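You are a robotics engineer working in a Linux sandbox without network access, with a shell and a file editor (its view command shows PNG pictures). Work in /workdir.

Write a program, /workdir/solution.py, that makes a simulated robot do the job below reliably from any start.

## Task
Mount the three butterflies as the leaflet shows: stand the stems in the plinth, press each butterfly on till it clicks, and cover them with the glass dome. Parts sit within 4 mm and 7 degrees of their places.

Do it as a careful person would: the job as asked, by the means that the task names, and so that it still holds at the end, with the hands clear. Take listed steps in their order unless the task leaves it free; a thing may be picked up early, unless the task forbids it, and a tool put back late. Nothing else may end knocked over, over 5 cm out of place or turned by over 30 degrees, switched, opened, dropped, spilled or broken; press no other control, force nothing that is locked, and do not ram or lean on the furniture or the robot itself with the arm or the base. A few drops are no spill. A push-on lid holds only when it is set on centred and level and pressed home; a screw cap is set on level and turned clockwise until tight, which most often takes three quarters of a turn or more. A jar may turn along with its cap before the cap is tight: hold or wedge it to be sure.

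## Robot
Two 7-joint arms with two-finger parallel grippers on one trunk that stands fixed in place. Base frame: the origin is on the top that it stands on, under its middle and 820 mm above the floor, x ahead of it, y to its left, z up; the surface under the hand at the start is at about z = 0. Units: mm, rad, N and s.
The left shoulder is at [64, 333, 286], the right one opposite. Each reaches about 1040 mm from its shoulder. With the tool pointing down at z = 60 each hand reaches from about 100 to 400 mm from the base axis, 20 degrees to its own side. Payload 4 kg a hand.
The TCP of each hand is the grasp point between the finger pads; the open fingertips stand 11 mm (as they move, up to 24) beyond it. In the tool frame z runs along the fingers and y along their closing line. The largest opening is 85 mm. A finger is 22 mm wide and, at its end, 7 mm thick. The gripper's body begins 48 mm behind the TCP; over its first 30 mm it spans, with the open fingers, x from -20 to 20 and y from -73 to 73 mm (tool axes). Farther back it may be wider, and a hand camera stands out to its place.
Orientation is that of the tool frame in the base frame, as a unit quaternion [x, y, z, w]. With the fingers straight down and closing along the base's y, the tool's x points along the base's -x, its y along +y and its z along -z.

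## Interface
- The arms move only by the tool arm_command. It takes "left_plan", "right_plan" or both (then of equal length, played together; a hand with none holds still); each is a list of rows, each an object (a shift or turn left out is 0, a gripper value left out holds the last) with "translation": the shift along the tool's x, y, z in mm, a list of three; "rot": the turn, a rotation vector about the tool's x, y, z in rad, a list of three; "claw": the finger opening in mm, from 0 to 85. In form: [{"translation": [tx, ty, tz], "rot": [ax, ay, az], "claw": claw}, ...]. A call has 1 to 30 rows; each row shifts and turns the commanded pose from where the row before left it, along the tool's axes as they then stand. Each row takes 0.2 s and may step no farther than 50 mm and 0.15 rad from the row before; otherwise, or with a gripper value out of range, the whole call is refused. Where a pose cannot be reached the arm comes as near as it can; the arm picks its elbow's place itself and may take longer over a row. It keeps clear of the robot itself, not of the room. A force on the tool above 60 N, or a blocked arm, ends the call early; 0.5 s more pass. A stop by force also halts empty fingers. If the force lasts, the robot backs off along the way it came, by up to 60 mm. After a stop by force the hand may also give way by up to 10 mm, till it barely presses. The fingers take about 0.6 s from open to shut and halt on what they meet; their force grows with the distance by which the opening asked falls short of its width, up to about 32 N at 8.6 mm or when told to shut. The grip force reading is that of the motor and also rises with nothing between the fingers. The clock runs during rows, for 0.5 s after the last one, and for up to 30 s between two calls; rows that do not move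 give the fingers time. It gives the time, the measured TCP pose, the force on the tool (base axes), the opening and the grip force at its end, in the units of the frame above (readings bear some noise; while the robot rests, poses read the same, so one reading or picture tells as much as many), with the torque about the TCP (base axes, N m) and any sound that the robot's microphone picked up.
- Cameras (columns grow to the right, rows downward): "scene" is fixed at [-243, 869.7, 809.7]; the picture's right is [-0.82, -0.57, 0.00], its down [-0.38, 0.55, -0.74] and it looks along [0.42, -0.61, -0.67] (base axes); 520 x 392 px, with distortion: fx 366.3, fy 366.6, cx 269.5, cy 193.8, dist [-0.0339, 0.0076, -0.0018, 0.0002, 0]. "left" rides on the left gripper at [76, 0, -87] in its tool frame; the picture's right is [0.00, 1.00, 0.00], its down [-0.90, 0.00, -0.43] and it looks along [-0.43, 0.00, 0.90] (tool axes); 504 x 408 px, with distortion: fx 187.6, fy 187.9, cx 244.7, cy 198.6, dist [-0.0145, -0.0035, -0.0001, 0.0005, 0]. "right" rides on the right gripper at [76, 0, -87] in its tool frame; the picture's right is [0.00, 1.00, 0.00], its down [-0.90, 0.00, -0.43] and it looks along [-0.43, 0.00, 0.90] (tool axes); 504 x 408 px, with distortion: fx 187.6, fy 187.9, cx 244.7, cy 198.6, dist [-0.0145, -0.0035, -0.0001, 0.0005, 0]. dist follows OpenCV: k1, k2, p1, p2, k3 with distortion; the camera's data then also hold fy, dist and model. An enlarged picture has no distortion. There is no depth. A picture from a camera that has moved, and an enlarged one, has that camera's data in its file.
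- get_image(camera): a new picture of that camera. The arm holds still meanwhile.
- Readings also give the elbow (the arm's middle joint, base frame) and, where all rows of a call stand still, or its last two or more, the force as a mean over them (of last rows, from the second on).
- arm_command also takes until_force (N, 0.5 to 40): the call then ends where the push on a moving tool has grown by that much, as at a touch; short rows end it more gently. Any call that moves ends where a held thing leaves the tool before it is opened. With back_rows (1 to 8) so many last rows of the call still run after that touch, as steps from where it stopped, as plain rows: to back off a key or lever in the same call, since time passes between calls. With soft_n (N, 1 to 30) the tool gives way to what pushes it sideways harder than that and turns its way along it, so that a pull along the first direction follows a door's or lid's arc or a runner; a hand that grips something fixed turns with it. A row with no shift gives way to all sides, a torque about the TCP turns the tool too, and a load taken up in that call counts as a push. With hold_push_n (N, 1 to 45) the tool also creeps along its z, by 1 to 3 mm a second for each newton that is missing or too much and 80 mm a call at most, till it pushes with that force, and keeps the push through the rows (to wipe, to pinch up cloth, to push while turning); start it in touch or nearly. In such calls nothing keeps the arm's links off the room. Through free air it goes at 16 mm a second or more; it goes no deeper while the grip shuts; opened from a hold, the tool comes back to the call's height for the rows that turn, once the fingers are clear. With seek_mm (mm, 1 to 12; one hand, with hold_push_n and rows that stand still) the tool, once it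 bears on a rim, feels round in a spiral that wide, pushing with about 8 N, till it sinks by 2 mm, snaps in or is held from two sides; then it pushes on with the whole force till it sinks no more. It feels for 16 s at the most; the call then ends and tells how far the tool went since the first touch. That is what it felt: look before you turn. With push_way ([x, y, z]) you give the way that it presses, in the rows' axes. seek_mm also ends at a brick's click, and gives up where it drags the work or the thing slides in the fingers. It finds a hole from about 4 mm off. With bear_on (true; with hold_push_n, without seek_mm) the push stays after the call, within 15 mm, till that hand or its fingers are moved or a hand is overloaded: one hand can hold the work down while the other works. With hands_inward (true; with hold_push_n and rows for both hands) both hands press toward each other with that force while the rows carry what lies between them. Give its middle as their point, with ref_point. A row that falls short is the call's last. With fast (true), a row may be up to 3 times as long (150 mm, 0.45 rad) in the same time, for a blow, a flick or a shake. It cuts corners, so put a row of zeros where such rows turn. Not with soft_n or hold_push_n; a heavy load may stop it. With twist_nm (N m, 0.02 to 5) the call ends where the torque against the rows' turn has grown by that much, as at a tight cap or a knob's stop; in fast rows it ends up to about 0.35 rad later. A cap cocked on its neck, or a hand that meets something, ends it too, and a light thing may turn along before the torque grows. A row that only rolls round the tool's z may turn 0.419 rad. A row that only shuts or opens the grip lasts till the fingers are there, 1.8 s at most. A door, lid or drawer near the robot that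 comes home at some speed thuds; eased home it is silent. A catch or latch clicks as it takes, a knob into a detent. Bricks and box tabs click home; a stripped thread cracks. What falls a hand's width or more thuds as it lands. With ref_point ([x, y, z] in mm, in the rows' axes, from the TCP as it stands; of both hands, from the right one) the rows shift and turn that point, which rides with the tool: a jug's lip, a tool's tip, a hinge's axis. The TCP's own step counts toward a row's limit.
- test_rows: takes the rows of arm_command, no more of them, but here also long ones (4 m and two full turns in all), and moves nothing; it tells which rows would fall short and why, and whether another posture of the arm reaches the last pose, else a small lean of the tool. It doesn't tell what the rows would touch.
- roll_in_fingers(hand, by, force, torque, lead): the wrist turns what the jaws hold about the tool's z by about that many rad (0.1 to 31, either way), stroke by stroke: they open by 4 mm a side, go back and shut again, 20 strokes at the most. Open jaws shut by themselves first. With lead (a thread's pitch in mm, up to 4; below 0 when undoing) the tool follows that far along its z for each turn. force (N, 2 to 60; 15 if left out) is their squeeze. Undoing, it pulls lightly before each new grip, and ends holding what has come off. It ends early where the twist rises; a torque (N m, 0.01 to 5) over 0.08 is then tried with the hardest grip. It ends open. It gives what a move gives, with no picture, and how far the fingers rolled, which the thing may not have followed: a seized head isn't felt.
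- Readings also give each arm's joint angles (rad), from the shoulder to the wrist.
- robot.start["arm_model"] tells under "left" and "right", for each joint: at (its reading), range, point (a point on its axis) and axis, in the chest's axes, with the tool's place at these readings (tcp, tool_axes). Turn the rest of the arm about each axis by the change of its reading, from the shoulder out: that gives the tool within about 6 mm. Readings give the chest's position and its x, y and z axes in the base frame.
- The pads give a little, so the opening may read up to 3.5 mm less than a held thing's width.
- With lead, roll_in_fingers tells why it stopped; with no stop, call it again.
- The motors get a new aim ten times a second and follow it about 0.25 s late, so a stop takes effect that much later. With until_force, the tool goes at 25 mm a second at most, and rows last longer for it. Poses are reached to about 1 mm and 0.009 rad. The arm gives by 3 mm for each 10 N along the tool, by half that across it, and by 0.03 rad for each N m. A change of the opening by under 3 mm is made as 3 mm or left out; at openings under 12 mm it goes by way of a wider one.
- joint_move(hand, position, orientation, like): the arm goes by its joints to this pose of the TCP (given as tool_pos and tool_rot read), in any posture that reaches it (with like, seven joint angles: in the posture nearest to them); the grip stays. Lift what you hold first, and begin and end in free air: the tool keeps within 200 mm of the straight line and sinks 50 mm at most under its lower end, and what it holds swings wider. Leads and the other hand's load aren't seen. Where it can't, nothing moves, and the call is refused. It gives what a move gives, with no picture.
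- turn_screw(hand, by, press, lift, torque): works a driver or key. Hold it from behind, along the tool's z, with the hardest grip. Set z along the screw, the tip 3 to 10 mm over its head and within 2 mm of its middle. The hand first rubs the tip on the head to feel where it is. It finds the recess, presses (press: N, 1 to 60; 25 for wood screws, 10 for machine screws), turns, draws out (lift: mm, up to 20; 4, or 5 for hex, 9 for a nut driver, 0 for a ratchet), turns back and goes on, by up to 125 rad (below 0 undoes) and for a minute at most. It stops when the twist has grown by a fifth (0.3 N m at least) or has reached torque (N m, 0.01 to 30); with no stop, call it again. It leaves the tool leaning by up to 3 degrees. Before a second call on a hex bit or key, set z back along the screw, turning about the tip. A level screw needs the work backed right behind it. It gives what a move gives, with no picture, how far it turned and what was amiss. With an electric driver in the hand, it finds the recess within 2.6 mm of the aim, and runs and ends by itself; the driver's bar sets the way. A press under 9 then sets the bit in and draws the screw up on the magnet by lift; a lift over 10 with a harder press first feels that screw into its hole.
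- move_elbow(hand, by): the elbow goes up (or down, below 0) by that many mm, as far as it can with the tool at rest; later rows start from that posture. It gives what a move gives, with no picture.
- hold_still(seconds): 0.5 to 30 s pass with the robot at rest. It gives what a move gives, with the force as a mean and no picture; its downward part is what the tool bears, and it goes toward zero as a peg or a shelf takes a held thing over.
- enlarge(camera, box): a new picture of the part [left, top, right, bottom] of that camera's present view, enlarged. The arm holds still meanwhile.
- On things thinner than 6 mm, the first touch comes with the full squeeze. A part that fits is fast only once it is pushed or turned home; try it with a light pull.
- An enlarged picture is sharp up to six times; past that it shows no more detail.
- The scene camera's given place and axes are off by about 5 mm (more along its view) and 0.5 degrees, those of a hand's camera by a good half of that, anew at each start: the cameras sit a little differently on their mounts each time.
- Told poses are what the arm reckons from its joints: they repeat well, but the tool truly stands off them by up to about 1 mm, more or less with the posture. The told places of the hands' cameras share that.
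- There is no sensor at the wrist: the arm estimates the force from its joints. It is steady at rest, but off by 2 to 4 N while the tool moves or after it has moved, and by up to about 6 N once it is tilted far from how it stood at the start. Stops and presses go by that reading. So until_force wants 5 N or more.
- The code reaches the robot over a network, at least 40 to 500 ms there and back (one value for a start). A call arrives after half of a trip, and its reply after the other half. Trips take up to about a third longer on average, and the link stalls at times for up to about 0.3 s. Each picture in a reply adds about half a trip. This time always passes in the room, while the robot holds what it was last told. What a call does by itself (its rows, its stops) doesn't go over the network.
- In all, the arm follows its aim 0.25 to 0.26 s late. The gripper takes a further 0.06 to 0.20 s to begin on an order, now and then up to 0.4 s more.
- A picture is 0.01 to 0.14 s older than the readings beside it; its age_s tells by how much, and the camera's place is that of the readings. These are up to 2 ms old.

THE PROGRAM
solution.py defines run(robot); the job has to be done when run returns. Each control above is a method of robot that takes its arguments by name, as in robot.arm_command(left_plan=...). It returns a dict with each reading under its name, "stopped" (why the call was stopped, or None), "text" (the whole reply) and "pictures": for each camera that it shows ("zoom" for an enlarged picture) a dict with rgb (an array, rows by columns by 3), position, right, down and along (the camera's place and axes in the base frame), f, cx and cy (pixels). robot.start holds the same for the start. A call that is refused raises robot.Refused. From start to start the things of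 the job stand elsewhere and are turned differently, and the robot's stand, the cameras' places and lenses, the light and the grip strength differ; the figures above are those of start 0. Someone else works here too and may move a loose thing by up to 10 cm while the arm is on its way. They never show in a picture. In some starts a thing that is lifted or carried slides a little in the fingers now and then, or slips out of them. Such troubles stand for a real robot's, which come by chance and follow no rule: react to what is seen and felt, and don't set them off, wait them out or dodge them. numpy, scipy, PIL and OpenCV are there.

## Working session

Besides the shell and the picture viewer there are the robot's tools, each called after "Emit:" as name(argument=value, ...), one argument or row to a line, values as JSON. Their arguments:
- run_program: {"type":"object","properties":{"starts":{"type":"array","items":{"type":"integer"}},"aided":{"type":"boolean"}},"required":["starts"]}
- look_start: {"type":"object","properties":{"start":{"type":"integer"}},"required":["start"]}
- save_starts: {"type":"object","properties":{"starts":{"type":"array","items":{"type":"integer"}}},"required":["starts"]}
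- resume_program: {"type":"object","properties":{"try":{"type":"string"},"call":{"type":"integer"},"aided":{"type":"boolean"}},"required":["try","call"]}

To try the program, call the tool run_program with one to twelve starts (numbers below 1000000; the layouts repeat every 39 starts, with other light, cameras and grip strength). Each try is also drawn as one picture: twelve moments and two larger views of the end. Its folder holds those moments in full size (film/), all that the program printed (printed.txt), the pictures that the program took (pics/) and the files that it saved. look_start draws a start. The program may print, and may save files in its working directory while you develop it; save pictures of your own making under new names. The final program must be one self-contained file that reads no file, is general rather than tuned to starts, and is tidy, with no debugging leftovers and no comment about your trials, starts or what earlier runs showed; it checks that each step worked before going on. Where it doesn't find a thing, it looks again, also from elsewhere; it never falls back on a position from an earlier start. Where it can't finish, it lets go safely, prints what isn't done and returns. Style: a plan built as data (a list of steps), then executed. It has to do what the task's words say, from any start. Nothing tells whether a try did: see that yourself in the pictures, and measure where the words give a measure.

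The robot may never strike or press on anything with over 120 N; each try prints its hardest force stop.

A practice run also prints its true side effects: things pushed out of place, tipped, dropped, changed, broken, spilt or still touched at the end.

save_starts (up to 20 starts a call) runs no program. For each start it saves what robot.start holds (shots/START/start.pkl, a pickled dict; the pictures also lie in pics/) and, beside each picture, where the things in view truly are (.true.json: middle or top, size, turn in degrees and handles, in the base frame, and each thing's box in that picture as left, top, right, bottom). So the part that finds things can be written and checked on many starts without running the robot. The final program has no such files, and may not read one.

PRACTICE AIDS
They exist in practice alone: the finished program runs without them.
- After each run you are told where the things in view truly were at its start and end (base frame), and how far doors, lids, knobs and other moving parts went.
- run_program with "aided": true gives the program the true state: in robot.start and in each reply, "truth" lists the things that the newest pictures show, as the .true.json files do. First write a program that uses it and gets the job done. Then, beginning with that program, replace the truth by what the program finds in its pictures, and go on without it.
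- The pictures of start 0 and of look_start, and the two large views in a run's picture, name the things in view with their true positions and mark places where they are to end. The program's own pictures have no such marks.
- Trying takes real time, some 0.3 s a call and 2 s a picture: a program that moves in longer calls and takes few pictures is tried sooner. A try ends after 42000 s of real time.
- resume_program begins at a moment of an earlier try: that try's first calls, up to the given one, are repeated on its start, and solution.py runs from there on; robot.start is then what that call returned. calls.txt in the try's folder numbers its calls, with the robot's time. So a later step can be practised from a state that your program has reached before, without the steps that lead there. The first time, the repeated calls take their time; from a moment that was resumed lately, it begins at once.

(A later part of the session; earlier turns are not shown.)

```bash
cd /workdir && cat src/60_survey.py src/70_handling.py
```

```text
# -------------------------------------------------------------------------------------- survey

# Places to look from, in the board's frame; each further survey uses the next pair.
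LOOKOUTS = [{"left": shift(35, 210, 313) @ hanging(180), "right": shift(49, -200, 313) @ hanging(0)},
            {"left": shift(20, 255, 290) @ hanging(0), "right": shift(-20, -60, 290) @ hanging(0)},
            {"left": shift(-60, 120, 290) @ hanging(180), "right": shift(20, -195, 290) @ hanging(225)}]

LEVELS = (0.0, BOARD_TOP, 17.0, BOARD_TOP + FELT_TOP)    # table, board, propped up, felt


def looseness(body, scale=1.0):
    """How far the thing may be off (the spread for a fit), and the pivot for that."""
    if body.name in ("board", "plinth"):
        return np.r_[2 * scale, 2 * scale, 0.3, 0, 0, 1.5 * scale], body.pose
    if tilt(body.pose) > 30:
        return scale * np.array([2, 2, 2, 6, 6, 6]), body.pose @ shift(0, 0, 22)
    lean = 1.5 if body.name == "dome" else 2.0
    return scale * np.array([1.5, 1.5, 1.2, lean, lean, 5 * (body.name in BUTTERFLIES)]), body.pose


def refit(bench, body, views, scale=1.0, without=()):
    spread, pivot = looseness(body, scale)
    return fit(body, spread, views, bench.scenery(body.name, *without), pivot)


def close_ups(bench, body):
    return [bench.view(hand, body.bounds(8)) for hand in bench.hands]


def stances(name, is_lying):
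    """The ways the thing may stand or lie, on the origin."""
    if name == "dome":
        leans = [turn("z", heading) @ shift(0, 0, -2) @ turn("y", 6) for heading in range(0, 360, 45)]
        return [np.eye(4), *leans]
    if not is_lying:
        yaws = range(0, 180, 30) if name in BUTTERFLIES else (0, -3, 3) if name == "board" else [0]
        return [turn("z", yaw) for yaw in yaws]
    headings = np.linspace(0, 360, int(SHAPES[name].length * 0.6), endpoint=False)
    return [shift(0, 0, 5) @ turn("z", heading) @ turn("y", 90) @ shift(0, 0, -22) for heading in headings]


def sightings(bench, name, is_lying, tiles):
    """What scans of the tiles find, slid along the line of sight to each level where something would bear it."""
    bearers = [solid for solid in TABLE_AND_POST + bench.scenery() if not solid.is_clear]
    for view, area in tiles:
        for body in scan(name, stances(name, is_lying), view, area, 1.6 if name in SMALL_PARTS else 3.0)[:5]:
            ray = body.at(22) - view.eye[:3, 3]
            for level in {"board": [0], "dome": LEVELS[:2]}.get(name, LEVELS):
                slid = body.moved(shift(ray * (level - area[:, 2].min()) / ray[2]))
                if name not in SMALL_PARTS or -3 < clearance(slid.pose[None], slid.shape.solids, bearers)[0] < 4:
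                    yield slid


def guesses(bench, missing, tiles):
    """Batches of poses to try while things are missing: rack and pegs, the plinth, then what scans find."""
    if missing[0] in STEMS:
        seats, searches = RACK_HOLES, list(product(missing, [False])) + list(product(missing, [True]))
    elif missing[0] in BUTTERFLIES:
        seats, searches = PEGS, [(missing[-1], True), (missing[-1], False)]
    else:
        seats, searches = [], [(missing[0], False)]
    yield [Body(missing[-1], bench.board @ shift(seat)) for seat in seats]
    if bench.doubts > 1:
        yield [Body(name, STEP_OF[name].seat(bench).pose @ turn("z", yaw))
               for name in missing if name in STEP_OF and STEP_OF[name].base in bench.things
               for yaw in (range(0, 180, 20) if name in BUTTERFLIES else [0])]
    for name, is_lying in searches:
        if name in missing:
            yield sightings(bench, name, is_lying, tiles)


def is_plausible(bench, body):
    """It is in its seat, or else it rests on something low and is not inside another thing."""
    is_inside = body.name in SMALL_PARTS and any(
        solid.distance(body.at(26)) < 3 * (name in STEP_OF)
        for name in bench.things if name != "dome" for solid in bench.body(name).solids())
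    is_seated = body.name in STEP_OF and STEP_OF[body.name].would_seat(bench, body)
    return is_seated or -7 < body.bounds()[:, 2].min() < 40 and not is_inside


def is_convincing(bench, result):
    """A small part has to show in both cameras, till every lookout has been tried."""
    least = 0.3 if result.body.name in SMALL_PARTS and bench.doubts <= len(LOOKOUTS) else 0.0
    is_well_seen = result.seen.min() >= least and result.seen.sum() > 0.4
    return result.is_sure and is_well_seen and is_plausible(bench, result.body)


def check_on(bench, name):
    """Measure a loose thing where it was last seen, and forget it if it does not show there."""
    result = refit(bench, bench.things[name], close_ups(bench, bench.things[name]), 1.5)
    if result.is_sure:
        bench.things[name] = result.body
    elif result.seen.max() > 0.3:
        del bench.things[name]


def find(bench, names, tiles):
    """Find the loose things of one kind: where they were last seen, or else anywhere in the tiles."""
    names = [name for name in names if not bench.holder(name) and name not in bench.riders()]
    for name in [name for name in names if name in bench.things]:
        check_on(bench, name)
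    sought = [name for name in names if name not in bench.things]
    views, missing, tints = [view for view, _ in tiles], list(sought), {}
    for batch in guesses(bench, missing, tiles) if missing else ():
        fits = [refit(bench, body, views, 2.0) for body in batch if is_plausible(bench, body)]
        for rough in sorted(fits, key=lambda result: -result.evidence)[:6]:
            if missing and rough.quality > ROUGH and is_plausible(bench, rough.body):
                near = close_ups(bench, Body(missing[0], rough.body.pose))
                rivals = missing if missing[0] in STEMS else missing[:1]
                result = max((refit(bench, Body(name, rough.body.pose), near) for name in rivals),
                             key=lambda result: result.evidence)
                if is_convincing(bench, result):
                    bench.things[result.body.name] = result.body
                    missing.remove(result.body.name)
                    if result.body.name in BUTTERFLIES:
                        tints[result.body.name] = tint(result.body, near)
    if tints:
        name_by_colour(bench, tints, sought)


def insist_on(bench, names):
    missing = [name for name in names if name not in bench.things]
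    if missing:
        raise Setback("cannot find the " + " and the ".join(missing))


def name_by_colour(bench, tints, names):
    """Share the names out among newly found butterflies so that their colours fit best."""
    def likeness(choice):
        hues = np.radians([BUTTERFLIES[name] for name in choice])
        return dot(np.c_[np.cos(hues), np.sin(hues)], np.array(list(tints.values()))).sum()

    poses = [bench.things.pop(name).pose for name in tints]
    for name, pose in zip(max(permutations(names, len(tints)), key=likeness), poses):
        bench.things[name] = Body(name, pose)


def fit_plinth(bench, pose, views, scale=1.0):
    """Fit the plinth from that pose on, taking along what rests on it."""
    filled = [step.spot[:2] for step in PLAN if step.part in STEMS and step.is_seated(bench)]
    plinth, scenery = Body("plinth", pose, plinth_shape(filled)), bench.scenery("plinth", *bench.riders())
    for name in bench.riders():
        scenery += bench.things[name].moved(pose @ inv(bench.things["plinth"].pose)).solids()
    return fit(plinth, looseness(plinth, scale)[0], views, scenery)


def find_plinth(bench, tiles):
    """Try where it was last seen and then what scans find, with each way that its holes may lie."""
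    scans = (body for view, area in tiles for body in scan("plinth", stances("plinth", False), view, area, 3.0)[:3])
    for guess in chain([bench.things["plinth"]] if "plinth" in bench.things else [], scans):
        views = close_ups(bench, guess)
        rough = fit_plinth(bench, shift(*guess.at(0)[:2], bench.ground(guess.at(0))), views, 2.0)
        if rough.quality > ROUGH - 0.05:
            result = max((fit_plinth(bench, shift(rough.body.at(0)) @ turn("z", yaw), views, 1.5)
                          for yaw in range(-56, 57, 8)), key=lambda result: result.evidence)
            if result.quality > SURE:
                return bench.move_plinth(result.body.pose)
    raise Setback("cannot find the plinth")


def register(bench, views):
    """Find the plinth in the views, and shift the views till they agree on where it is."""
    result = fit_plinth(bench, bench.things["plinth"].pose, views)
    if result.quality < SURE:
        raise Setback("the plinth is not where it was")
    bench.move_plinth(result.body.pose)
    for view, slip in zip(views, result.slips):
        view.eye, view.doubt = view.eye @ twist(slip), 0.1


def fit_seated(bench, name, views):
    """Measure how a stem, or the butterfly on it, leans about their hole."""
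    step = STEP_OF[name]
    body = bench.things[name] if step.clicks else step.place(bench)
    spread = [0.6, 0.6, 1.2, 2, 2, 5] if step.clicks else [0.4, 0.4, 0.7, 2.5, 2.5, 0]
    pivot = body.pose @ shift(0, 0, FELT_TOP - HOLE_DEPTH / 2 - step.spot[2])
    return fit(body, spread, views, bench.scenery(name), pivot)


def review(bench, views):
    """Measure what rests on the plinth and forget what has plainly gone; tells what was seen well."""
    register(bench, views)
    seen = []
    for name in reversed(bench.riders()):
        is_seated = name != "dome" and STEP_OF[name].is_seated(bench)
        result = fit_seated(bench, name, views) if is_seated else refit(bench, bench.things[name], views, 1.3)
        if result.quality > SURE:
            bench.things[name] = result.body
            seen.append(name)
        elif result.is_refuted and not STEP_OF[name].is_capped(bench):
            del bench.things[name]
    return seen


def calibrate(bench, hand):
    """Learn how the camera sits on the hand, from the plinth seen with the wrist turned both ways."""
    plinth, views = bench.things["plinth"], []
    side = np.sign(hand.shoulder[1])
    for offset, turns in (((45, 130 * side, 290), (-80, 80)), ((45, 70 * side, 220), (80, -80))):
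        spot = plinth.at(0) + offset
        outward = np.degrees(np.arctan2(*(spot - hand.shoulder)[1::-1]))
        for angle in turns:
            pose = shift(spot) @ hanging(outward + angle)
            if hand.is_free(pose[None], hand.cargo(), bench.obstacles(hand))[0]:
                bench.travel(hand, pose)
                views.append(bench.view(hand, plinth.bounds(5)))
                views[-1].doubt = 0.4
    result = fit(plinth, looseness(plinth, 1.5)[0], views, bench.scenery("plinth"), None, [2, 2, 3, 0.3, 0.3, 0.3])
    if len(views) < 2 or result.shares.min() < SURE:
        raise Setback(f"the {hand.side} camera could not be calibrated")
    bench.move_plinth(result.body.pose)
    hand.mount_error, hand.doubt = hand.mount_error @ twist(result.slips.mean(0)), 0.8


def survey(bench):
    """Look over the table with both hands, from other places and more widely each time that it fails."""
    def strip(front, back, right, left, frame=None, floor=5):
        corners = np.array(list(product((front, back), (right, left), (floor, floor + 45))), float)
        return carry(bench.board if frame is None else frame, corners)

    posts = LOOKOUTS[(bench.doubts - 1) % len(LOOKOUTS)]
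    bench.stand_by(*bench.hands, posts=posts)
    whole = [(bench.view(hand), strip(-200, 160, -300, 400)) for hand in bench.hands]
    find(bench, ["board"], whole)
    insist_on(bench, ["board"])
    find_plinth(bench, whole)
    if bench.riders():
        points = np.vstack([bench.things[name].bounds(5) for name in ("plinth", *bench.riders())])
        review(bench, [bench.view(hand, points) for hand in bench.hands])
    find(bench, ["dome"], whole)
    insist_on(bench, ["dome"])
    if not bench.is_calibrated:
        for hand in bench.hands:
            bench.stand_by(bench.other(hand))
            calibrate(bench, hand)
        bench.is_calibrated = True
        bench.stand_by(*bench.hands, posts=posts)
        for name in ("board", "dome"):
            check_on(bench, name)
        insist_on(bench, ["board", "dome"])
    areas = [strip(-135, 140, y, y + 270) for y in (-235, 15)]
    if bench.doubts > 1:
        areas = [strip(-200, 150, y, y + 270) for y in (-340, -90, 160)]
        areas.append(strip(-65, 65, -65, 65, bench.things["plinth"].pose, FELT_TOP))
    tiles = [(bench.view(hand, area), area) for hand in bench.hands for area in areas]
    for names in (BUTTERFLIES, STEMS):
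        find(bench, names, tiles)
    insist_on(bench, SMALL_PARTS)
    bench.doubts = 0


# ------------------------------------------------------------------------------------ handling

PLAY = 10.0    # how much wider than a part the fingers open round it, where there is room
PUSH = 36.0    # the fingers' stroke when they push a part clear


@dataclass
class Grips:
    """Ways to hold a part: the tool's poses in its frame, the drawback of each, and the fingers' gaps."""
    poses: np.ndarray
    costs: np.ndarray
    width: float
    opening: float


def top_grips(name):
    """From above, with the tool leaning across its closing line; a butterfly is held by its faces."""
    leans = np.arange(-40, 41, 10)
    if name in STEMS:
        floor, width = max(34, STEMS[name] - 22), 6.0
    elif name in BUTTERFLIES:
        floor, width = 16, 4.8
    else:
        floor, width, leans = 161, 24.0, np.arange(-20, 21, 10)
    poses = [shift(0, 0, floor + 6 * np.tan(np.radians(abs(lean)))) @ hanging(90, lean)
             @ shift(0, 0, -fingertip(width)) for lean in leans]
    return Grips(np.array(poses), (leans / 20) ** 2, width, width + PLAY)


def grips_across(width, rolls, ways):
    """Grips across the axis.  A way gives the height on the axis, the tool's pitch toward the part's top,
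    the spot on the fingertips' edge that goes there, how far that spot passes the axis, and a cost."""
    poses, costs = [], []
    for (height, pitch, spot, depth, cost), roll, flip in product(ways, rolls, (0, 180)):
        poses.append(shift(0, 0, height) @ turn("z", roll) @ shift(depth, 0, 0) @ turn("y", 90 + pitch)
                     @ shift(spot, 0, -fingertip(width)) @ turn("z", flip))
        costs.append(cost + np.hypot(roll, pitch) / 15)
    return Grips(np.array(poses), np.array(costs), width, width + 6.5)


def side_grips(name):
    """For a part that lies: across a stem's collar, a butterfly's socket, or the tips of its wings.

    A square grip leaves the top free for the other hand; one with a finger's corner only serves to move it.
    """
    middle, spot, rolls = (26.5, 8, [0]) if name in STEMS else (6, 5.5, range(-24, 25, 8))
    square = [(middle, pitch, spot, 3, 0) for pitch in range(-25, 6, 5)]
    corner = [(middle - 2 * (pitch < 0), pitch, 9 * np.sign(pitch), 3, 10) for pitch in (-40, -32, -25, 10, 20, 30, 40)]
    families = [grips_across(12.6, rolls, square + corner)]
    if name in BUTTERFLIES:
        ways = [(41, pitch, spot, depth, 18 - 2 * depth) for pitch in range(-40, 41, 5) for depth in (2, 3, 4.5)
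                for spot in (-8, 0, 8)]
        families.append(grips_across(44.0, (-8, -4, 0, 4, 8), ways))
    return families


def present_grip(hand):
    return Grips(inv(hand.load.pose)[None], np.zeros(1), hand.gap, hand.gap + PLAY)


def reach(bench, hand, place, grips, lift, *without):
    """For each grip, the best tool pose that has the part at that place, and its merit (-inf for none).

    Once a step has failed, chance has a share in the merits, so that it is tried in other ways.
    """
    yaws = np.array([turn("z", yaw) for yaw in np.arange(0, 360, place.shape.symmetry)])
    poses = (place.pose @ yaws @ grips.poses[:, None]).reshape(-1, 4, 4)
    solids = gripper(grips.opening)
    obstacles = bench.obstacles(hand, place.name, bench.other(hand).side, *without)
    merits, free = np.full(len(poses), -np.inf), poses[:, 2, 2] < -0.6
    for test, most, weight in ((poses, 8, 1.0), (backed(poses, 20), AMPLE, 0.3), (backed(poses), AMPLE, 0.1),
                               (shift(lift * UP) @ poses, AMPLE, 0.1)):
        free &= hand.ease(test) > 0
        room = np.zeros(len(poses))
        if free.any():
            room[free] = np.minimum(hand.room(test[free], solids, obstacles), most)
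        free &= room > 0.8
        merits = np.where(free, np.maximum(merits, 0) + weight * room, -np.inf)
    merits += 6 * np.minimum(hand.ease(poses), 0.5) + 0.5 * poses[:, :3, 0] @ hand.pose[:3, 0]
    merits += np.random.default_rng(bench.retries).normal(0, min(bench.retries, 3), len(merits))
    merits = merits.reshape(len(grips.poses), -1) - grips.costs[:, None]
    return merits.max(1), poses.reshape(*merits.shape, 4, 4)[np.arange(len(merits)), merits.argmax(1)]


def take(bench, hand, body, pose, grips):
    """Go near the tool pose, look where the part now is, and shut the fingers on it."""
    grip = inv(body.pose) @ pose
    hand.grip(grips.opening)
    bench.travel(hand, backed(pose))
    views = close_ups(bench, body)
    views[bench.hands.index(hand)].doubt = 0.3
    spread, pivot = looseness(body, 1.3)
    if not bench.holder(body.name) and tilt(body.pose) < 30:
        spread[2] = 0.4
    result = fit(body, spread, views, bench.scenery(body.name), pivot)
    if result.quality < SURE - 0.05:
        raise Setback(f"the {body.name} is not where it was")
    pose = result.body.pose @ grip
    hand.move(backed(pose, 35), 10.0)
    if hand.move(pose, 4.0, until_force=10):
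        if hand.off(pose) > 4:
            raise Setback(f"the fingers met something on their way to the {body.name}")
        hand.move(backed(hand.pose, 1.0), 1.0)
    else:
        hand.home_in(pose, 1.2)
    hand.grip(0)
    if not -3.5 < hand.gap - grips.width < 3:
        hand.grip(grips.opening)
        raise Setback(f"the fingers did not get hold of the {body.name}")
    giver, hand.load = bench.holder(body.name), Body(body.name, inv(grip))
    if giver:
        let_go(bench, giver)


def let_go(bench, hand):
    bench.things[hand.load.name], hand.load = hand.held, None
    hand.grip(min(hand.gap + PLAY + 0.5, OPEN))
    hand.move(backed(hand.pose), 10.0)


def push_strokes(bench, hand, body, way):
    """Tool poses from which shut fingers could push a lying part along the way, and the room on each stroke."""
    knob = body.at(26.5 if body.name in STEMS else 6)
    poses = np.array([shift(knob - 24 * way - 2 * UP) @ hanging(heading, lean) @ shift(0, 0, -fingertip(0))
                      for heading, lean in product(range(0, 360, 30), (-15, 0, 15))])
    obstacles = bench.obstacles(hand, body.name, bench.other(hand).side)
    descent = [backed(poses, back) for back in (0, 20, STAND_OFF)]
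    stroke = [shift(share * PUSH * way) @ poses for share in (0.25, 0.5, 0.75, 1)]
    rooms = [np.where(hand.ease(test) > 0.1, hand.room(test, gripper(0), obstacles), 0) for test in descent + stroke]
    return poses, np.min(rooms + [clearance(test, gripper(0), body.solids()) for test in descent], axis=0)


def nudge(bench, body, rate):
    """Push a lying part with shut fingers to the place nearby that rates best; tells whether there was a way."""
    others, choices = bench.fixtures() + bench.scenery(body.name), []
    for bearing in range(0, 360, 30):
        way = turn("z", bearing)[:3, 0]
        track = np.array([shift(length * way + 3 * UP) @ body.pose for length in range(0, 26, 5)])
        gaps = clearance(track, body.shape.solids, others)
        for hand in bench.hands if gaps.min() > min(gaps[0], 1) - 2 else ():
            poses, rooms = push_strokes(bench, hand, body, way)
            if rooms.max() > 0.8:
                merit = max(rate(body.moved(shift(25 * way))), -20) + min(rooms.max(), 3)
                choices.append((merit, hand, poses[rooms.argmax()], way))
    if choices:
        _, hand, pose, way = max(choices, key=lambda choice: choice[0])
        bench.stand_by(bench.other(hand))
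        hand.grip(0)
        bench.travel(hand, backed(pose))
        if not hand.move(pose, 4.0, until_force=8):
            hand.move(shift(PUSH * way) @ pose, 3.0, until_force=7)
            hand.move(shift(-4 * way) @ hand.pose, 4.0)
        hand.move(backed(hand.pose), 10.0)
    return bool(choices)


def hand_over(bench, giver, worths):
    """Pass a part that is held from the side to the other hand, if that can be done.

    worths rates the top grips of that hand.
    """
    taker, name = bench.other(giver), giver.load.name
    grips, side = top_grips(name), np.sign(giver.shoulder[1])
    poses = np.array([shift(x, y, 260) @ turn("z", bearing) @ turn("x", -side * lean) @ hanging(heading)
                      for x, y, bearing, lean, heading
                      in product((330, 400), (0, -100), (-30, 0, 30), (30, 45, 60), range(0, 360, 30))])
    poses = poses[giver.is_free(poses, giver.cargo(), bench.obstacles(giver, taker.side))]
    poses = poses[giver.ease(backed(poses)) > 0]
    choices = []
    for (grip, worth), yaw in product(zip(grips.poses, worths), np.arange(0, 360, max(SHAPES[name].symmetry, 45))):
        link = giver.load.pose @ turn("z", yaw) @ grip
        room = clearance(np.array([backed(link, back) for back in (0, 25, 50)]), gripper(grips.opening),
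                         gripper(giver.gap) + gripper(giver.gap + PLAY)).min()
        ease = np.min([giver.ease(poses), taker.ease(poses @ link), taker.ease(backed(poses @ link))], axis=0)
        apart = norm(giver.posture(poses)[0][:, None] - taker.posture(poses @ link)[0][:, :, None], axis=3).min((1, 2))
        fine = (room > 1) & (ease > 0.1) & (apart > 2 * ARM_RADIUS + AMPLE)
        choices += [(worth + 2 * min(room, 5) + 10 * spare, pose, link) for pose, spare in zip(poses[fine], ease[fine])]
    bench.stand_by(taker)
    for _, pose, link in sorted(choices, key=lambda choice: -choice[0])[:50]:
        obstacles = bench.obstacles(taker, name, giver.side)
        if taker.is_free((pose @ link)[None], gripper(OPEN), obstacles)[0] and bench.route(giver, pose):
            bench.travel(giver, pose)
            take(bench, taker, giver.held, giver.pose @ link, grips)
            return True
    return False


def free_places(bench, name):
    """Level places to put the part down, the roomiest ones near the plinth first; upright, then lying."""
    others = [bench.body(other).at(0) for other in bench.things if other not in (name, "board")]
    points = carry(bench.board, np.array(list(product(range(-140, 71, 35), range(-175, 316, 35), [0]))))
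    points = sorted(points, key=lambda point: norm(point - bench.things["plinth"].at(0)) / 5
                    - min(150, *(norm(point - other) for other in others)))
    size = 56 if name == "dome" else 25
    spots = [shift(*point[:2], bench.ground(point) + 3) for point in points
             if len({bench.ground(point + size * way) for way in np.vstack([np.eye(3), -np.eye(3)])}) == 1]
    lying = [shift(0, 0, 7) @ turn("z", heading) @ turn("y", 95) @ shift(0, 0, -15) for heading in range(0, 360, 45)]
    places = np.array([spot @ stance for stances in ([np.eye(4)], lying * (name != "dome"))
                       for spot, stance in product(spots, stances)])
    room = clearance(shift(15 * UP) @ places, SHAPES[name].solids, bench.fixtures() + bench.scenery(name))
    return [Body(name, place) for place in places[room > 14]]


def put_down(bench, hand, is_handy=lambda place: True):
    """Put the load down on a free place, one that is handy if there is any."""
    bench.stand_by(bench.other(hand))
    tries = ((place, *reach(bench, hand, place, present_grip(hand), 30)) for place in free_places(bench, hand.load.name))
    options = list(islice(((place, pose) for place, (merit,), (pose,) in tries if merit > -np.inf), 40))
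    for test, (place, pose) in product((is_handy, lambda place: True), options):
        if test(place) and bench.route(hand, shift(25 * UP) @ pose):
            bench.travel(hand, shift(25 * UP) @ pose)
            hand.move(shift(-9 * UP) @ pose, 2.0, until_force=7)
            return let_go(bench, hand)
    raise Setback(f"there is no place to put the {hand.load.name} down")
```

```bash
cd /workdir && cat src/80_mounting.py; cat dev_log.py; cat sh.sh rep.py
```

```text
# ------------------------------------------------------------------------------------ mounting

HANDY = 8.0    # the merit from which on a way to pick a part up is a good one


def tool_for(hand, place, height=0.0):
    """The tool pose that has the load that high over the place."""
    return nearest_like(place, hand.held).pose @ shift(height * UP) @ inv(hand.load.pose)


def worths(bench, hand, step, *without):
    """How well the hand could mount the part in each of its top grips: 0 at best, -25 for not at all."""
    merits, _ = reach(bench, hand, step.place(bench), top_grips(step.part), step.hovers[0], *without)
    return np.maximum(merits / 2 - 10, -25)


def best_pick(bench, step, body, *without):
    """The merit, hand, tool pose and kind of grip of the best way to pick the part up for mounting."""
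    is_lying, choices = tilt(body.pose) > 45 and body.name != "dome", []
    for hand in bench.hands:
        worth = worths(bench, bench.other(hand) if is_lying else hand, step, *without)
        for grips in side_grips(body.name) if is_lying else [top_grips(body.name)]:
            merits, poses = reach(bench, hand, body, grips, step.hovers[0], *without)
            merits += max(worth.max(), -5) if is_lying else worth
            choices.append((merits.max(), hand, poses[merits.argmax()], grips))
    return max(choices, key=lambda choice: choice[0])


def pick(bench, step):
    """Take hold of the step's part; the dome is put aside first if it is in the way."""
    body = bench.things[step.part]
    merit, hand, pose, grips = best_pick(bench, step, body)
    if merit < HANDY and body.name != "dome" and best_pick(bench, step, body, "dome")[0] > merit + 4:
        put_aside(bench, pick_up(bench, STEP_OF["dome"]))
        merit, hand, pose, grips = best_pick(bench, step, body)
    if tilt(body.pose) > 45 and (merit == -np.inf or merit < HANDY and bench.retries % 3 == 2):
        if nudge(bench, body, lambda pushed: best_pick(bench, step, pushed)[0]):
            raise Setback(f"the {body.name} had to be pushed clear")
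    if merit == -np.inf:
        raise Setback(f"neither hand can get at the {body.name}")
    bench.stand_by(bench.other(hand))
    take(bench, hand, body, pose, grips)
    return hand


def pick_up(bench, step):
    hand = pick(bench, step)
    hand.move(shift(step.hovers[0] * UP) @ hand.pose, 6.0)
    return hand


def put_aside(bench, hand):
    """Put the load where it is easy to pick up again, and see how it has settled."""
    name = hand.load.name
    put_down(bench, hand, lambda place: best_pick(bench, STEP_OF[name], place)[0] > HANDY)
    result = refit(bench, bench.things[name], close_ups(bench, bench.things[name]), 2.0)
    if result.quality < SURE:
        raise Setback(f"the {name} has not stayed where it was put")
    bench.things[name] = result.body


def fetch(bench, step):
    """Bring the part over its place, changing hands or grip till it is held in a way that fits there."""
    for _ in range(6):
        hand = bench.holder(step.part) or pick_up(bench, step)
        (merit,), (pose,) = reach(bench, hand, step.place(bench), present_grip(hand), step.hovers[0])
        if merit > -np.inf:
            bench.stand_by(bench.other(hand))
            hover = (step.seat(bench).pose @ shift(step.hovers[0] * UP) @ inv(step.place(bench).pose)) @ pose
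            bench.travel(hand, hover)
            return hand
        is_held_from_the_side = hand.load.pose[2, 2] > -0.7
        if not (is_held_from_the_side and hand_over(bench, hand, worths(bench, bench.other(hand), step))):
            put_aside(bench, hand)
    raise Setback(f"no grip on the {step.part} fits its place")


def display(bench, step):
    """Points all over the plinth, what stands on it, and the step's part."""
    names = ["plinth", step.part] + [earlier.part for earlier in PLAN[:PLAN.index(step)]]
    return np.vstack([bench.body(name).bounds(5) for name in names])


def gauge(bench, hand, step):
    """Measure the held part and its base, in its hand's camera and from two sides with the other's.

    Tells whether the part was seen in the fingers.
    """
    watcher, held, seat = bench.other(hand), hand.held, step.seat(bench)
    size = held.shape.solids[0].half[0]
    mating = [cylinder(size, 0, 14).moved(held.pose), cylinder(size, step.depth - 8, step.depth + 1).moved(seat.pose)]
    points, views = np.vstack([solid.skin(max(size, 7)) for solid in mating]), []
    down, back = seat.at(0) - held.at(0), -STAND_OFF * hand.pose[:3, 2]
    for _ in range(2):
        bench.watch(watcher, points, (step.part, step.base, "plinth"), [view.eye[:3, 3] for view in views],
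                    (down / 2, down, down + back))
        views.append(bench.view(watcher, display(bench, step)))
    views.append(bench.view(hand, display(bench, step)))
    register(bench, views)
    if step.base in STEMS:
        result = fit_seated(bench, step.base, views)
        if result.quality < SURE:
            raise Setback(f"the {step.base} is not in its hole")
        bench.things[step.base] = result.body
    for scale in (1, 3):
        pivot = hand.pose @ shift(0, 0, fingertip(hand.gap) - 8)
        result = fit(hand.held, [2 * scale, 1, 2 * scale, 1.5, 3 * scale, 2], views, bench.scenery(step.part), pivot)
        if result.quality > SURE:
            hand.load = result.body.moved(inv(hand.pose))
            return True
    return False


def slide_home(bench, hand, step):
    """Lower the part along its seat's axis; tells whether it went in."""
    seat = step.seat(bench)
    hand.home_in(tool_for(hand, seat, step.depth + 3))
    for force in (7, 11):
        hand.move(tool_for(hand, seat, -4), 2.0, until_force=force)
        height = (inv(seat.pose) @ hand.held.pose)[2, 3]
        if height < 2.5:
            return True
    return False


def insert(bench, hand, step):
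    for height in step.hovers + 3 * step.hovers[-1:]:
        for _ in range(3):
            hand.home_in(tool_for(hand, step.seat(bench), height), 1.5)
            if not gauge(bench, hand, step):
                back_away(bench)
                if hand.load:
                    put_aside(bench, hand)
                raise Setback(f"the {step.part} is not seen in the fingers")
            if hand.off(tool_for(hand, step.seat(bench), height)) < 5:
                break
        if height != step.hovers[-1]:
            hand.home_in(tool_for(hand, step.seat(bench), height), 1.0)
        elif slide_home(bench, hand, step):
            return
        else:
            hand.move(shift(step.depth * UP) @ hand.pose, 5.0)
    raise Setback(f"the {step.part} does not slide into place")


def straighten(bench, hand, step):
    """Bring a held butterfly upright over its stem's hole, at the height that it has."""
    goal = tool_for(hand, step.place(bench))
    goal[2, 3] += hand.held.at(0)[2] - step.place(bench).at(0)[2]
    hand.home_in(goal, 0.8)


def press(hand, has_clicked):
    """Push down ever harder till the click, along the way the arm gives so that it does not drift.

    Tells whether the part is home: it has clicked, or it bears more than a click takes.
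    """
    way = hand.pose[:3, :3].T @ -UP * (1, 1, 2)
    start, idle, pushes, is_home = hand.pose, hand.reading("wrist_force")[2], 0, has_clicked()
    while not is_home and pushes < 22:
        hand.command([{"translation": way.tolist()}])
        pushes, is_home = pushes + 1, has_clicked() or hand.reading("wrist_force")[2] - idle > 48
    sunk = (inv(start) @ hand.pose)[:3, 3] @ way / (way @ way)
    hand.command(2 * [{"translation": (way * min(sunk - pushes, 0) / 2).tolist()}])
    return is_home


def inspect(bench, step):
    """Look at all that is mounted, and make sure of this step and of those before it."""
    if step.part not in review(bench, [bench.view(hand, display(bench, step)) for hand in bench.hands]):
        raise Setback(f"the {step.part} is not seen in its place")
    for earlier in PLAN[:PLAN.index(step) + 1]:
        if not earlier.is_done(bench):
            raise Setback(f"the {earlier.part} does not sit right")


def mount(bench, step):
    for hand in bench.hands:
        if hand.load and (hand.load.name != step.part or bench.retries > 1):
            put_aside(bench, hand)
    is_on_stem = step.clicks and step.is_seated(bench)
    hand, heard = pick(bench, step) if is_on_stem else fetch(bench, step), len(bench.link.sounds)

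    def has_clicked():
        return any(word in sound for sound in bench.link.sounds[heard:] for word in ("snap", "click"))

    if not is_on_stem:
        bench.pressed.discard(step.part)
        insert(bench, hand, step)
    try:
        if is_on_stem:
            gauge(bench, hand, step)
        if step.clicks:
            straighten(bench, hand, step)
            if step.part in bench.pressed or press(hand, has_clicked):
                bench.pressed.add(step.part)
            straighten(bench, hand, step)
    finally:
        let_go(bench, hand)
    inspect(bench, step)
    bench.stand_by(bench.other(hand))


# ------------------------------------------------------------------------------------- running

PATIENCE = 14    # setbacks before the job is given up


def rise(bench, hand):
    """Lift the hand straight up over all that stands on the table, as far as the arm and its room allow."""
    lowest = min(solid.skin(50)[:, 2].min() for solid in (solid.moved(hand.pose) for solid in hand.cargo()))
    way = line(hand.pose, shift(max(TALLEST + AMPLE - lowest, 0) * UP) @ hand.pose)
    overhead = [SHELF.moved(bench.board), *bench.other(hand).limb()]
    count = np.cumprod((hand.ease(way) > -0.1) & (hand.room(way, hand.cargo(), overhead) > 5)).sum()
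    if count:
        hand.move(way[count - 1], 10.0)


def back_away(bench):
    """After a setback: forget a load that has gone, and draw the hands out of the work, an empty one first."""
    for hand in bench.hands:
        if hand.gap < 1.5:
            hand.load = None
    for hand in sorted(bench.hands, key=lambda hand: hand.load is not None):
        with suppress(Setback):
            if not hand.load and hand.room(hand.pose[None], hand.cargo(), bench.scenery())[0] < AMPLE:
                hand.move(backed(hand.pose), 10.0)
            rise(bench, hand)
            bench.stand_by(hand)


def run(robot):
    bench, begun = Bench(robot), []
    for _ in range(PATIENCE):
        try:
            survey(bench)
            for step in PLAN:
                if not step.is_done(bench):
                    bench.retries = begun.count(step)
                    begun.append(step)
                    mount(bench, step)
            break
        except Setback as setback:
            print("Setback:", setback)
            bench.doubts += 1
            back_away(bench)
    for hand in bench.hands:
        with suppress(Setback):
            if hand.load:
                put_down(bench, hand)
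    with suppress(Setback):
        bench.stand_by(*bench.hands)
    undone = [step.part for step in PLAN if not step.is_done(bench)]
    print("Not mounted: " + ", ".join(undone) if undone else "The butterflies are mounted and covered.")


# ---- dev logging
import pickle, time, builtins
LOG=[]; MOV=[]; DEV={'pad':3500,'n':0,'t0':time.process_time()}
def _sol(S): return [(s.frame,s.half,s.is_round,s.is_clear) for s in S]
def desc(b):
    return f"{b.name} {np.round(b.pose[:3,3],1)} tilt {tilt(b.pose):.1f} yaw {np.degrees(np.arctan2(-b.pose[0,1],b.pose[1,1])):.1f}"
np.set_printoptions(precision=2,suppress=True,linewidth=200)
_call=Link.call
def call(self,control,**k):
    was=dict(self.readings); r=_call(self,control,**k); DEV['calls']=DEV.get('calls',0)+1; DEV['link']=self
    if control=='enlarge': r['pictures']['zoom']['id']=DEV['n']; DEV['n']+=1
    if control=='arm_command':
        h='left' if 'left_plan' in k else 'right'
        rows=k[h+'_plan']
        if len(rows)==1 and 'rot' in rows[0]: MOV.append((h,Rotation.from_quat(was[h+'_tool_rot']).apply(rows[0]['translation']),np.subtract(r[h+'_tool_pos'],was[h+'_tool_pos']),DEV['calls']))
        print(f"  #{DEV['calls']} {h[0]} rows {len(k[h+'_plan'])} {({a:b for a,b in k.items() if 'plan' not in a and a!='push_way'}) or ''} {r[h+'_tool_pos']} F{r[h+'_wrist_force']} gap {r[h+'_finger_gap']} q7 {r.get(h+'_joint angles',[0])[-1]}",(r.get('stopped') or '')[:160],r.get('heard') or '')
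    return r
Link.call=call
_vi=View.__init__
def vi(self,picture,*a,**k): _vi(self,picture,*a,**k); self.id=picture.get('id')
View.__init__=vi
_fit=fit
def fit(body,spread,views,scenery=(),pivot=None,mount_spread=None):
    import sys
    eyes=[v.eye for v in views]
    F=_fit(body,spread,views,scenery,pivot,mount_spread)
    fr=sys._getframe(1); tags=[]
    while fr and len(tags)<3:
        if not fr.f_code.co_name.startswith('<') and fr.f_code.co_name not in('refit','fit_plinth','fit_seated'): tags.append(fr.f_code.co_name)
        fr=fr.f_back
    tr=[t for t in DEV['link'].readings.get('truth') or [] if all(w in t['name'] for w in body.name.split()) and 'size' in t]
    e=''
    if tr: e=f" err {np.round(F.body.at(F.body.shape.length/2)-tr[0]['centre'],1)} tilt {tr[0]['tilt']}"
    if F.quality>.3 and tags[0]!='find_plinth' or F.quality>.65 or 'find' not in tags[0]: print(f"F{len(LOG)} {tags[0]} {desc(F.body)} q {F.quality:.2f} sh {F.shares} seen {F.seen} pics {[v.id for v in views]} moved {norm(F.body.at(22)-body.at(22)):.1f}{e}")
    LOG.append(dict(tag=tags,name=body.name,pose0=body.pose,spread=spread,pivot=pivot,mount=mount_spread,scenery=_sol(scenery),views=[(v.id,e,v.doubt,_sol(v.blockers)) for v,e in zip(views,eyes)],pose=F.body.pose,shares=F.shares,seen=F.seen,slips=F.slips,quality=F.quality,truth=tr[0] if tr else None,call=DEV['calls']))
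    return F
_run=run
def run(robot):
    try: _run(robot)
    finally:
        pickle.dump(LOG,open('log.pkl','wb')); pickle.dump(MOV,open('mov.pkl','wb'))
        print('cpu',round(time.process_time()-DEV['t0']),'pics',DEV['n'])
        print('\n'*DEV.get('pad',0),end='')
PATIENCE=7
#!/bin/sh
# sh.sh run from to : the log without travel calls
grep -v -e '^\.\.\.' -e '^$' runs/$1*/printed.txt | sed -n "${2:-1},${3:-9999}p" | sed 's/stopped in row \([0-9]*\) ([a-z]* hand): the force on the tool changed by as much as was asked.*/TOUCH \1/; s/ butterfly//; s/ q7 [-0-9.]*//; s/  */ /g; s/{.until_force.: \([0-9]*\)}/uf\1/' | cut -c1-200
"""rep.py run-prefix: setbacks, weakest fits, largest errors"""
import sys,glob,pickle,re,numpy as np
from collections import defaultdict
np.set_printoptions(precision=1,suppress=True)
for d in sorted(sum((glob.glob(f'/workdir/runs/{a}*') for a in sys.argv[1:]),[])):
    T=[l for l in open(d+'/printed.txt').read().split('\n') if l]
    print(d.split('/')[-1],'|',' | '.join(f'[{i+1}] '+l[:150] for i,l in enumerate(T) if not re.match(r'  #|F\d',l)))
    try: L=pickle.load(open(d+'/log.pkl','rb'))
    except Exception: continue
    W=defaultdict(lambda:(9,0))
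    for k,e in enumerate(L):
        if 'find' not in e['tag'][0] and e['seen'].sum()>.3:
            key=e['tag'][0]+':'+e['name'].split()[0]; W[key]=min(W[key],(e['quality'],k))
    print('    weak:',', '.join(f'{a} {q:.2f} F{k}' for a,(q,k) in sorted(W.items(),key=lambda x:x[1]) if q<.56))
```

```bash
cd /workdir && cat src/30_vision.py
```

```text
# -------------------------------------------------------------------------------------- vision

ROUGH, SURE = 0.4, 0.52    # qualities of a fit: worth a closer look, and to be trusted


class View:
    """An enlarged picture, its camera's pose, what stood in its way, and how far it may be off."""

    def __init__(self, picture, eye, blockers=(), doubt=0.5):
        self.eye, self.blockers, self.doubt = eye, list(blockers), doubt
        self.f, self.centre = picture["f"], np.array([picture["cx"], picture["cy"]])
        self.rgb = np.float32(picture["rgb"]) / 255
        self.lab = cv2.GaussianBlur(cv2.cvtColor(self.rgb, cv2.COLOR_RGB2Lab), (0, 0), 0.9)

    def pixels(self, points):
        local = (points - self.eye[:3, 3]) @ self.eye[:3, :3]
        return self.centre + self.f * local[..., :2] / np.maximum(local[..., 2:], 1)

    def read(self, image, points):
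        """The image's values at a table of points in space."""
        return cv2.remap(image, np.float32(self.pixels(points)), None, cv2.INTER_LINEAR,
                         borderMode=cv2.BORDER_REPLICATE)

    def shows(self, points, scenery=()):
        pixels = self.pixels(points)
        shown = ((pixels > 3) & (pixels < np.array(self.rgb.shape[1::-1]) - 4)).all(1)
        return shown & unhidden(points, self.eye[:3, 3], self.blockers, 0.5) & unhidden(
            points, self.eye[:3, 3], scenery, -0.3)

    @cached_property
    def grain(self):
        """The direction of the edge at each pixel, as a vector of twice its angle and length up to 1."""
        dx, dy = (cv2.Sobel(self.lab, -1, *order) / 8 for order in ((1, 0), (0, 1)))
        xx, xy, yy = dot(dx, dx), dot(dx, dy), dot(dy, dy)
        grain = np.dstack([yy - xx, -2 * xy]) / (xx + yy + 2.0 ** 2)[..., None]
        return np.pad(cv2.GaussianBlur(grain, (0, 0), 0.8)[1:-1, 1:-1], ((1, 1), (1, 1), (0, 0)))


def unhidden(points, eye, solids, margin):
    shown = np.ones(len(points), bool)
    for solid in solids:
        if not solid.is_clear:
            shown &= ~solid.hides(points, eye, margin)
    return shown


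def outline(body, eye):
    """The body's edges as seen from the eye: points, unit vectors along and across, weights."""
    points, along, outside, facing, radius = np.split(body.shape.edges, [3, 6, 9, 12], axis=1)
    eye = (eye - body.pose[:3, 3]) @ body.pose[:3, :3]
    rays = unit(points - eye)
    across = np.cross(along, rays)
    weights = norm(across, axis=1)
    across = unit(across)
    points = points + radius * across
    keep = (weights > 0.3) & (dot(across, outside) >= 0) & (dot(facing, rays) <= -0.3 * norm(facing, axis=1))
    keep &= unhidden(points, eye, [solid for solid in body.shape.solids if solid.is_round], -0.3)
    turned = body.pose[:3, :3].T
    return carry(body.pose, points[keep]), np.cross(rays, across)[keep] @ turned, across[keep] @ turned, weights[keep]


def edge_marks(view, points, along, across, reach, most=6):
    """Offsets (mm) and strengths (0 to 1) of the picture's edges within reach across each point."""
    pixel = np.median(norm(points - view.eye[:3, 3], axis=1)) / view.f
    count = int(reach / (0.7 * pixel)) + 6
    offsets = np.arange(-count, count + 1) * 0.7 * pixel
    middle = points[:, None] + offsets[:, None] * across[:, None]
    strips = np.stack([view.read(view.lab, middle + k * 1.5 * pixel * along[:, None]) for k in (-1, 0, 1)])
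    steep = norm(np.gradient(strips.mean(0), axis=1), axis=2) / 0.7
    askew = norm(strips[2] - strips[0], axis=2) / 3
    before, here, after = steep[:, :-2], steep[:, 1:-1], steep[:, 2:]
    clean = np.maximum(here ** 2 - 3 * askew[:, 1:-1] ** 2, 0) * ((here > before) & (here >= after))
    places = offsets[1:-1] + 0.35 * pixel * (after - before) / np.maximum(2 * here - before - after, 1e-6)
    best = np.argsort(-clean, axis=1)[:, :most]
    clean = np.take_along_axis(clean, best, 1)
    return np.take_along_axis(places, best, 1) * (clean > 0), clean / (clean + 1.5 ** 2), np.full(len(points), pixel)


def twist(amounts):
    return shift(amounts[:3]) @ spin(amounts[3:])


def lever(frame, points, across):
    """How far each small shift and turn of the frame moves the points across their edges."""
    return np.c_[across @ frame[:3, :3], np.cross(points - frame[:3, 3], across) @ frame[:3, :3]]


def settle(levers, places, strengths, weights, sharpness, starts, blurs):
    """From each start, pull the model onto the nearest edges; the best end and its matches."""
    def agreement(x, blur):
        width = np.maximum(sharpness, blur)
        miss = np.float32((places - (x @ levers.T)[..., None]) / width[:, None])
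        return strengths * np.exp(-0.5 * miss * miss), width

    def merit(x, blur):
        return agreement(x, blur)[0].max(2) @ weights - 0.5 * dot(x, x)

    x = starts[np.argsort(-merit(starts, blurs[0]))[:24]]
    for blur in np.repeat(blurs, 3):
        votes, width = agreement(x, blur)
        votes *= (weights / width ** 2)[:, None] / (votes.sum(2, keepdims=True) + 0.3)
        stiffness = (levers.T * votes.sum(2)[:, None]) @ levers + np.eye(x.shape[1])
        x = np.linalg.solve(stiffness, ((votes * places).sum(2) @ levers)[..., None])[..., 0]
    best = x[np.argmax(merit(x, 0))]
    return best, agreement(best[None], 1.5 * sharpness)[0].max(2)[0]


@dataclass
class Fit:
    body: Body
    shares: np.ndarray    # for each view, the share of the visible outline that lies on edges
    seen: np.ndarray      # for each view, the share of the outline that is not hidden
    slips: np.ndarray     # for each view, the twist by which its camera was off

    @property
    def quality(self):
        return self.shares @ self.seen / max(self.seen.sum(), 0.25)

    @property
    def is_sure(self):
        """The thing is there, and no camera with a good view of it says otherwise."""
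        return self.quality > SURE and (self.shares[self.seen > 0.5] > 0.33).all()

    @property
    def is_refuted(self):
        """The thing would show well if it were there, and it does not."""
        return self.seen.max() > 0.5 and self.quality < ROUGH

    @property
    def evidence(self):
        """Grows with the outline that is found and falls with the outline that is missed."""
        return (self.shares - 0.42) @ self.seen * len(self.body.shape.edges)


def fit(body, spread, views, scenery=(), pivot=None, mount_spread=None):
    """Move the body till its outline lies on the views' edges.

    spread tells how far it may be off along and round the pivot's axes (mm, degrees).  Each view
    may be off by its own doubt, and with mount_spread all views may share an error of the camera.
    """
    pivot = body.pose if pivot is None else pivot
    blocks = [spread, mount_spread or [0] * 6] + [[view.doubt] * 3 + [0] * 3 for view in views]
    scales = np.array(blocks, float) * np.r_[1, 1, 1, np.radians([1, 1, 1])]
    x, dice, eyes = np.zeros(scales.size), np.random.default_rng(0), [view.eye for view in views]
    shares, seen = np.zeros(len(views)), np.zeros(len(views))

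    def state():
        amounts = x.reshape(-1, 6) * scales
        frame = pivot @ twist(amounts[0])
        return frame, body.moved(frame @ inv(pivot)), amounts[1] + amounts[2:]

    for looseness in (1.0, 0.25, 0.0):
        frame, moved, slips = state()
        parts, scatter = [], 0.0
        for index, view in enumerate(views):
            view = copy(view)
            view.eye = eyes[index] @ twist(slips[index])
            points, along, across, weights = outline(moved, view.eye[:3, 3])
            shown = view.shows(points, scenery)
            seen[index] = weights[shown].sum() / weights.sum() if shown.sum() > 5 else 0
            if seen[index]:
                points, along, across, weights = points[shown], along[shown], across[shown], weights[shown]
                levers = np.zeros((len(points), *scales.shape))
                levers[:, 0] = lever(frame, points, across)
                levers[:, 1] = levers[:, 2 + index] = -lever(view.eye, points, across)
                levers = (levers * scales).reshape(len(points), -1)
                scatter = max(scatter, looseness * np.percentile(norm(levers, axis=1), 80))
                places, strengths, pixel = edge_marks(view, points, along, across, 1 + 2.5 * scatter)
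                parts.append((levers, places + (levers @ x)[:, None], strengths, weights,
                              np.hypot(0.5 * pixel, 0.15), np.full(len(points), index)))
        if not parts:
            break
        *tables, owners = map(np.concatenate, zip(*parts))
        starts = x + looseness * np.linspace(0, 1.3, 1500 if looseness else 1)[:, None] ** 0.5 * dice.normal(
            size=(1500 if looseness else 1, x.size))
        x, matches = settle(*tables, starts, scatter * np.array([0.3, 0.15, 0.07, 0]))
        shares = np.bincount(owners, matches * tables[3], len(views)) / np.maximum(
            np.bincount(owners, tables[3], len(views)), 1e-9)
    _, moved, slips = state()
    return Fit(moved, shares, seen, slips)


def scan(name, stances, view, area, step):
    """The body in each stance is slid over the area's floor; where its outline best follows the edges."""
    offsets = np.array(list(product(*[np.arange(-7.5, 8) * step] * 2, [0])))
    low, high = area.min(0) + 8 * step, area.max(0) + 8 * step
    centres = np.array(list(product(*[np.arange(low[k], high[k], 16 * step) for k in (0, 1)], [area[:, 2].min()])))
    finds = []
    for centre, stance in product(centres, stances):
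        points, along, _, weights = outline(Body(name, shift(centre) @ stance), view.eye[:3, 3])
        some = slice(None, None, max(1, len(points) // 70))
        points, along, weights = points[some], along[some], weights[some]
        dx, dy = unit(view.pixels(points + along) - view.pixels(points)).T
        doubled = np.c_[dx * dx - dy * dy, 2 * dx * dy] * (weights / weights.sum())[:, None]
        scores = view.read(view.grain, offsets[:, None] + points).reshape(len(offsets), -1) @ doubled.ravel()
        finds.append((scores.max(), Body(name, shift(centre + offsets[scores.argmax()]) @ stance)))
    peaks = []
    for _, body in sorted(finds, key=lambda find: -find[0])[:200]:
        if all(norm(body.at(26) - peak.at(26)) > 15 for peak in peaks):
            peaks.append(body)
    return peaks


def tint(body, views):
    """The colour (a and b of Lab) of a butterfly's enamel, where no glare washes it out."""
    spots = np.array([0.6 * np.mean(enamel, axis=0) + 0.4 * np.array(corner)
                      for enamel in ENAMELS for corner in enamel])
    spots = np.vstack([spots, spots * (-1, 1)])
    colours = [np.zeros((1, 2))]
    for view in views:
        face = np.sign(dot(view.eye[:3, 3] - body.at(0), body.pose[:3, 0]))
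        points = carry(body.pose, np.c_[np.full(len(spots), 1.3 * face), spots])
        colours.append(view.read(view.lab, points[None])[0, view.shows(points), 1:])
    colours = np.vstack(colours)
    return colours[norm(colours, axis=1) >= np.percentile(norm(colours, axis=1), 60)].mean(0)
```

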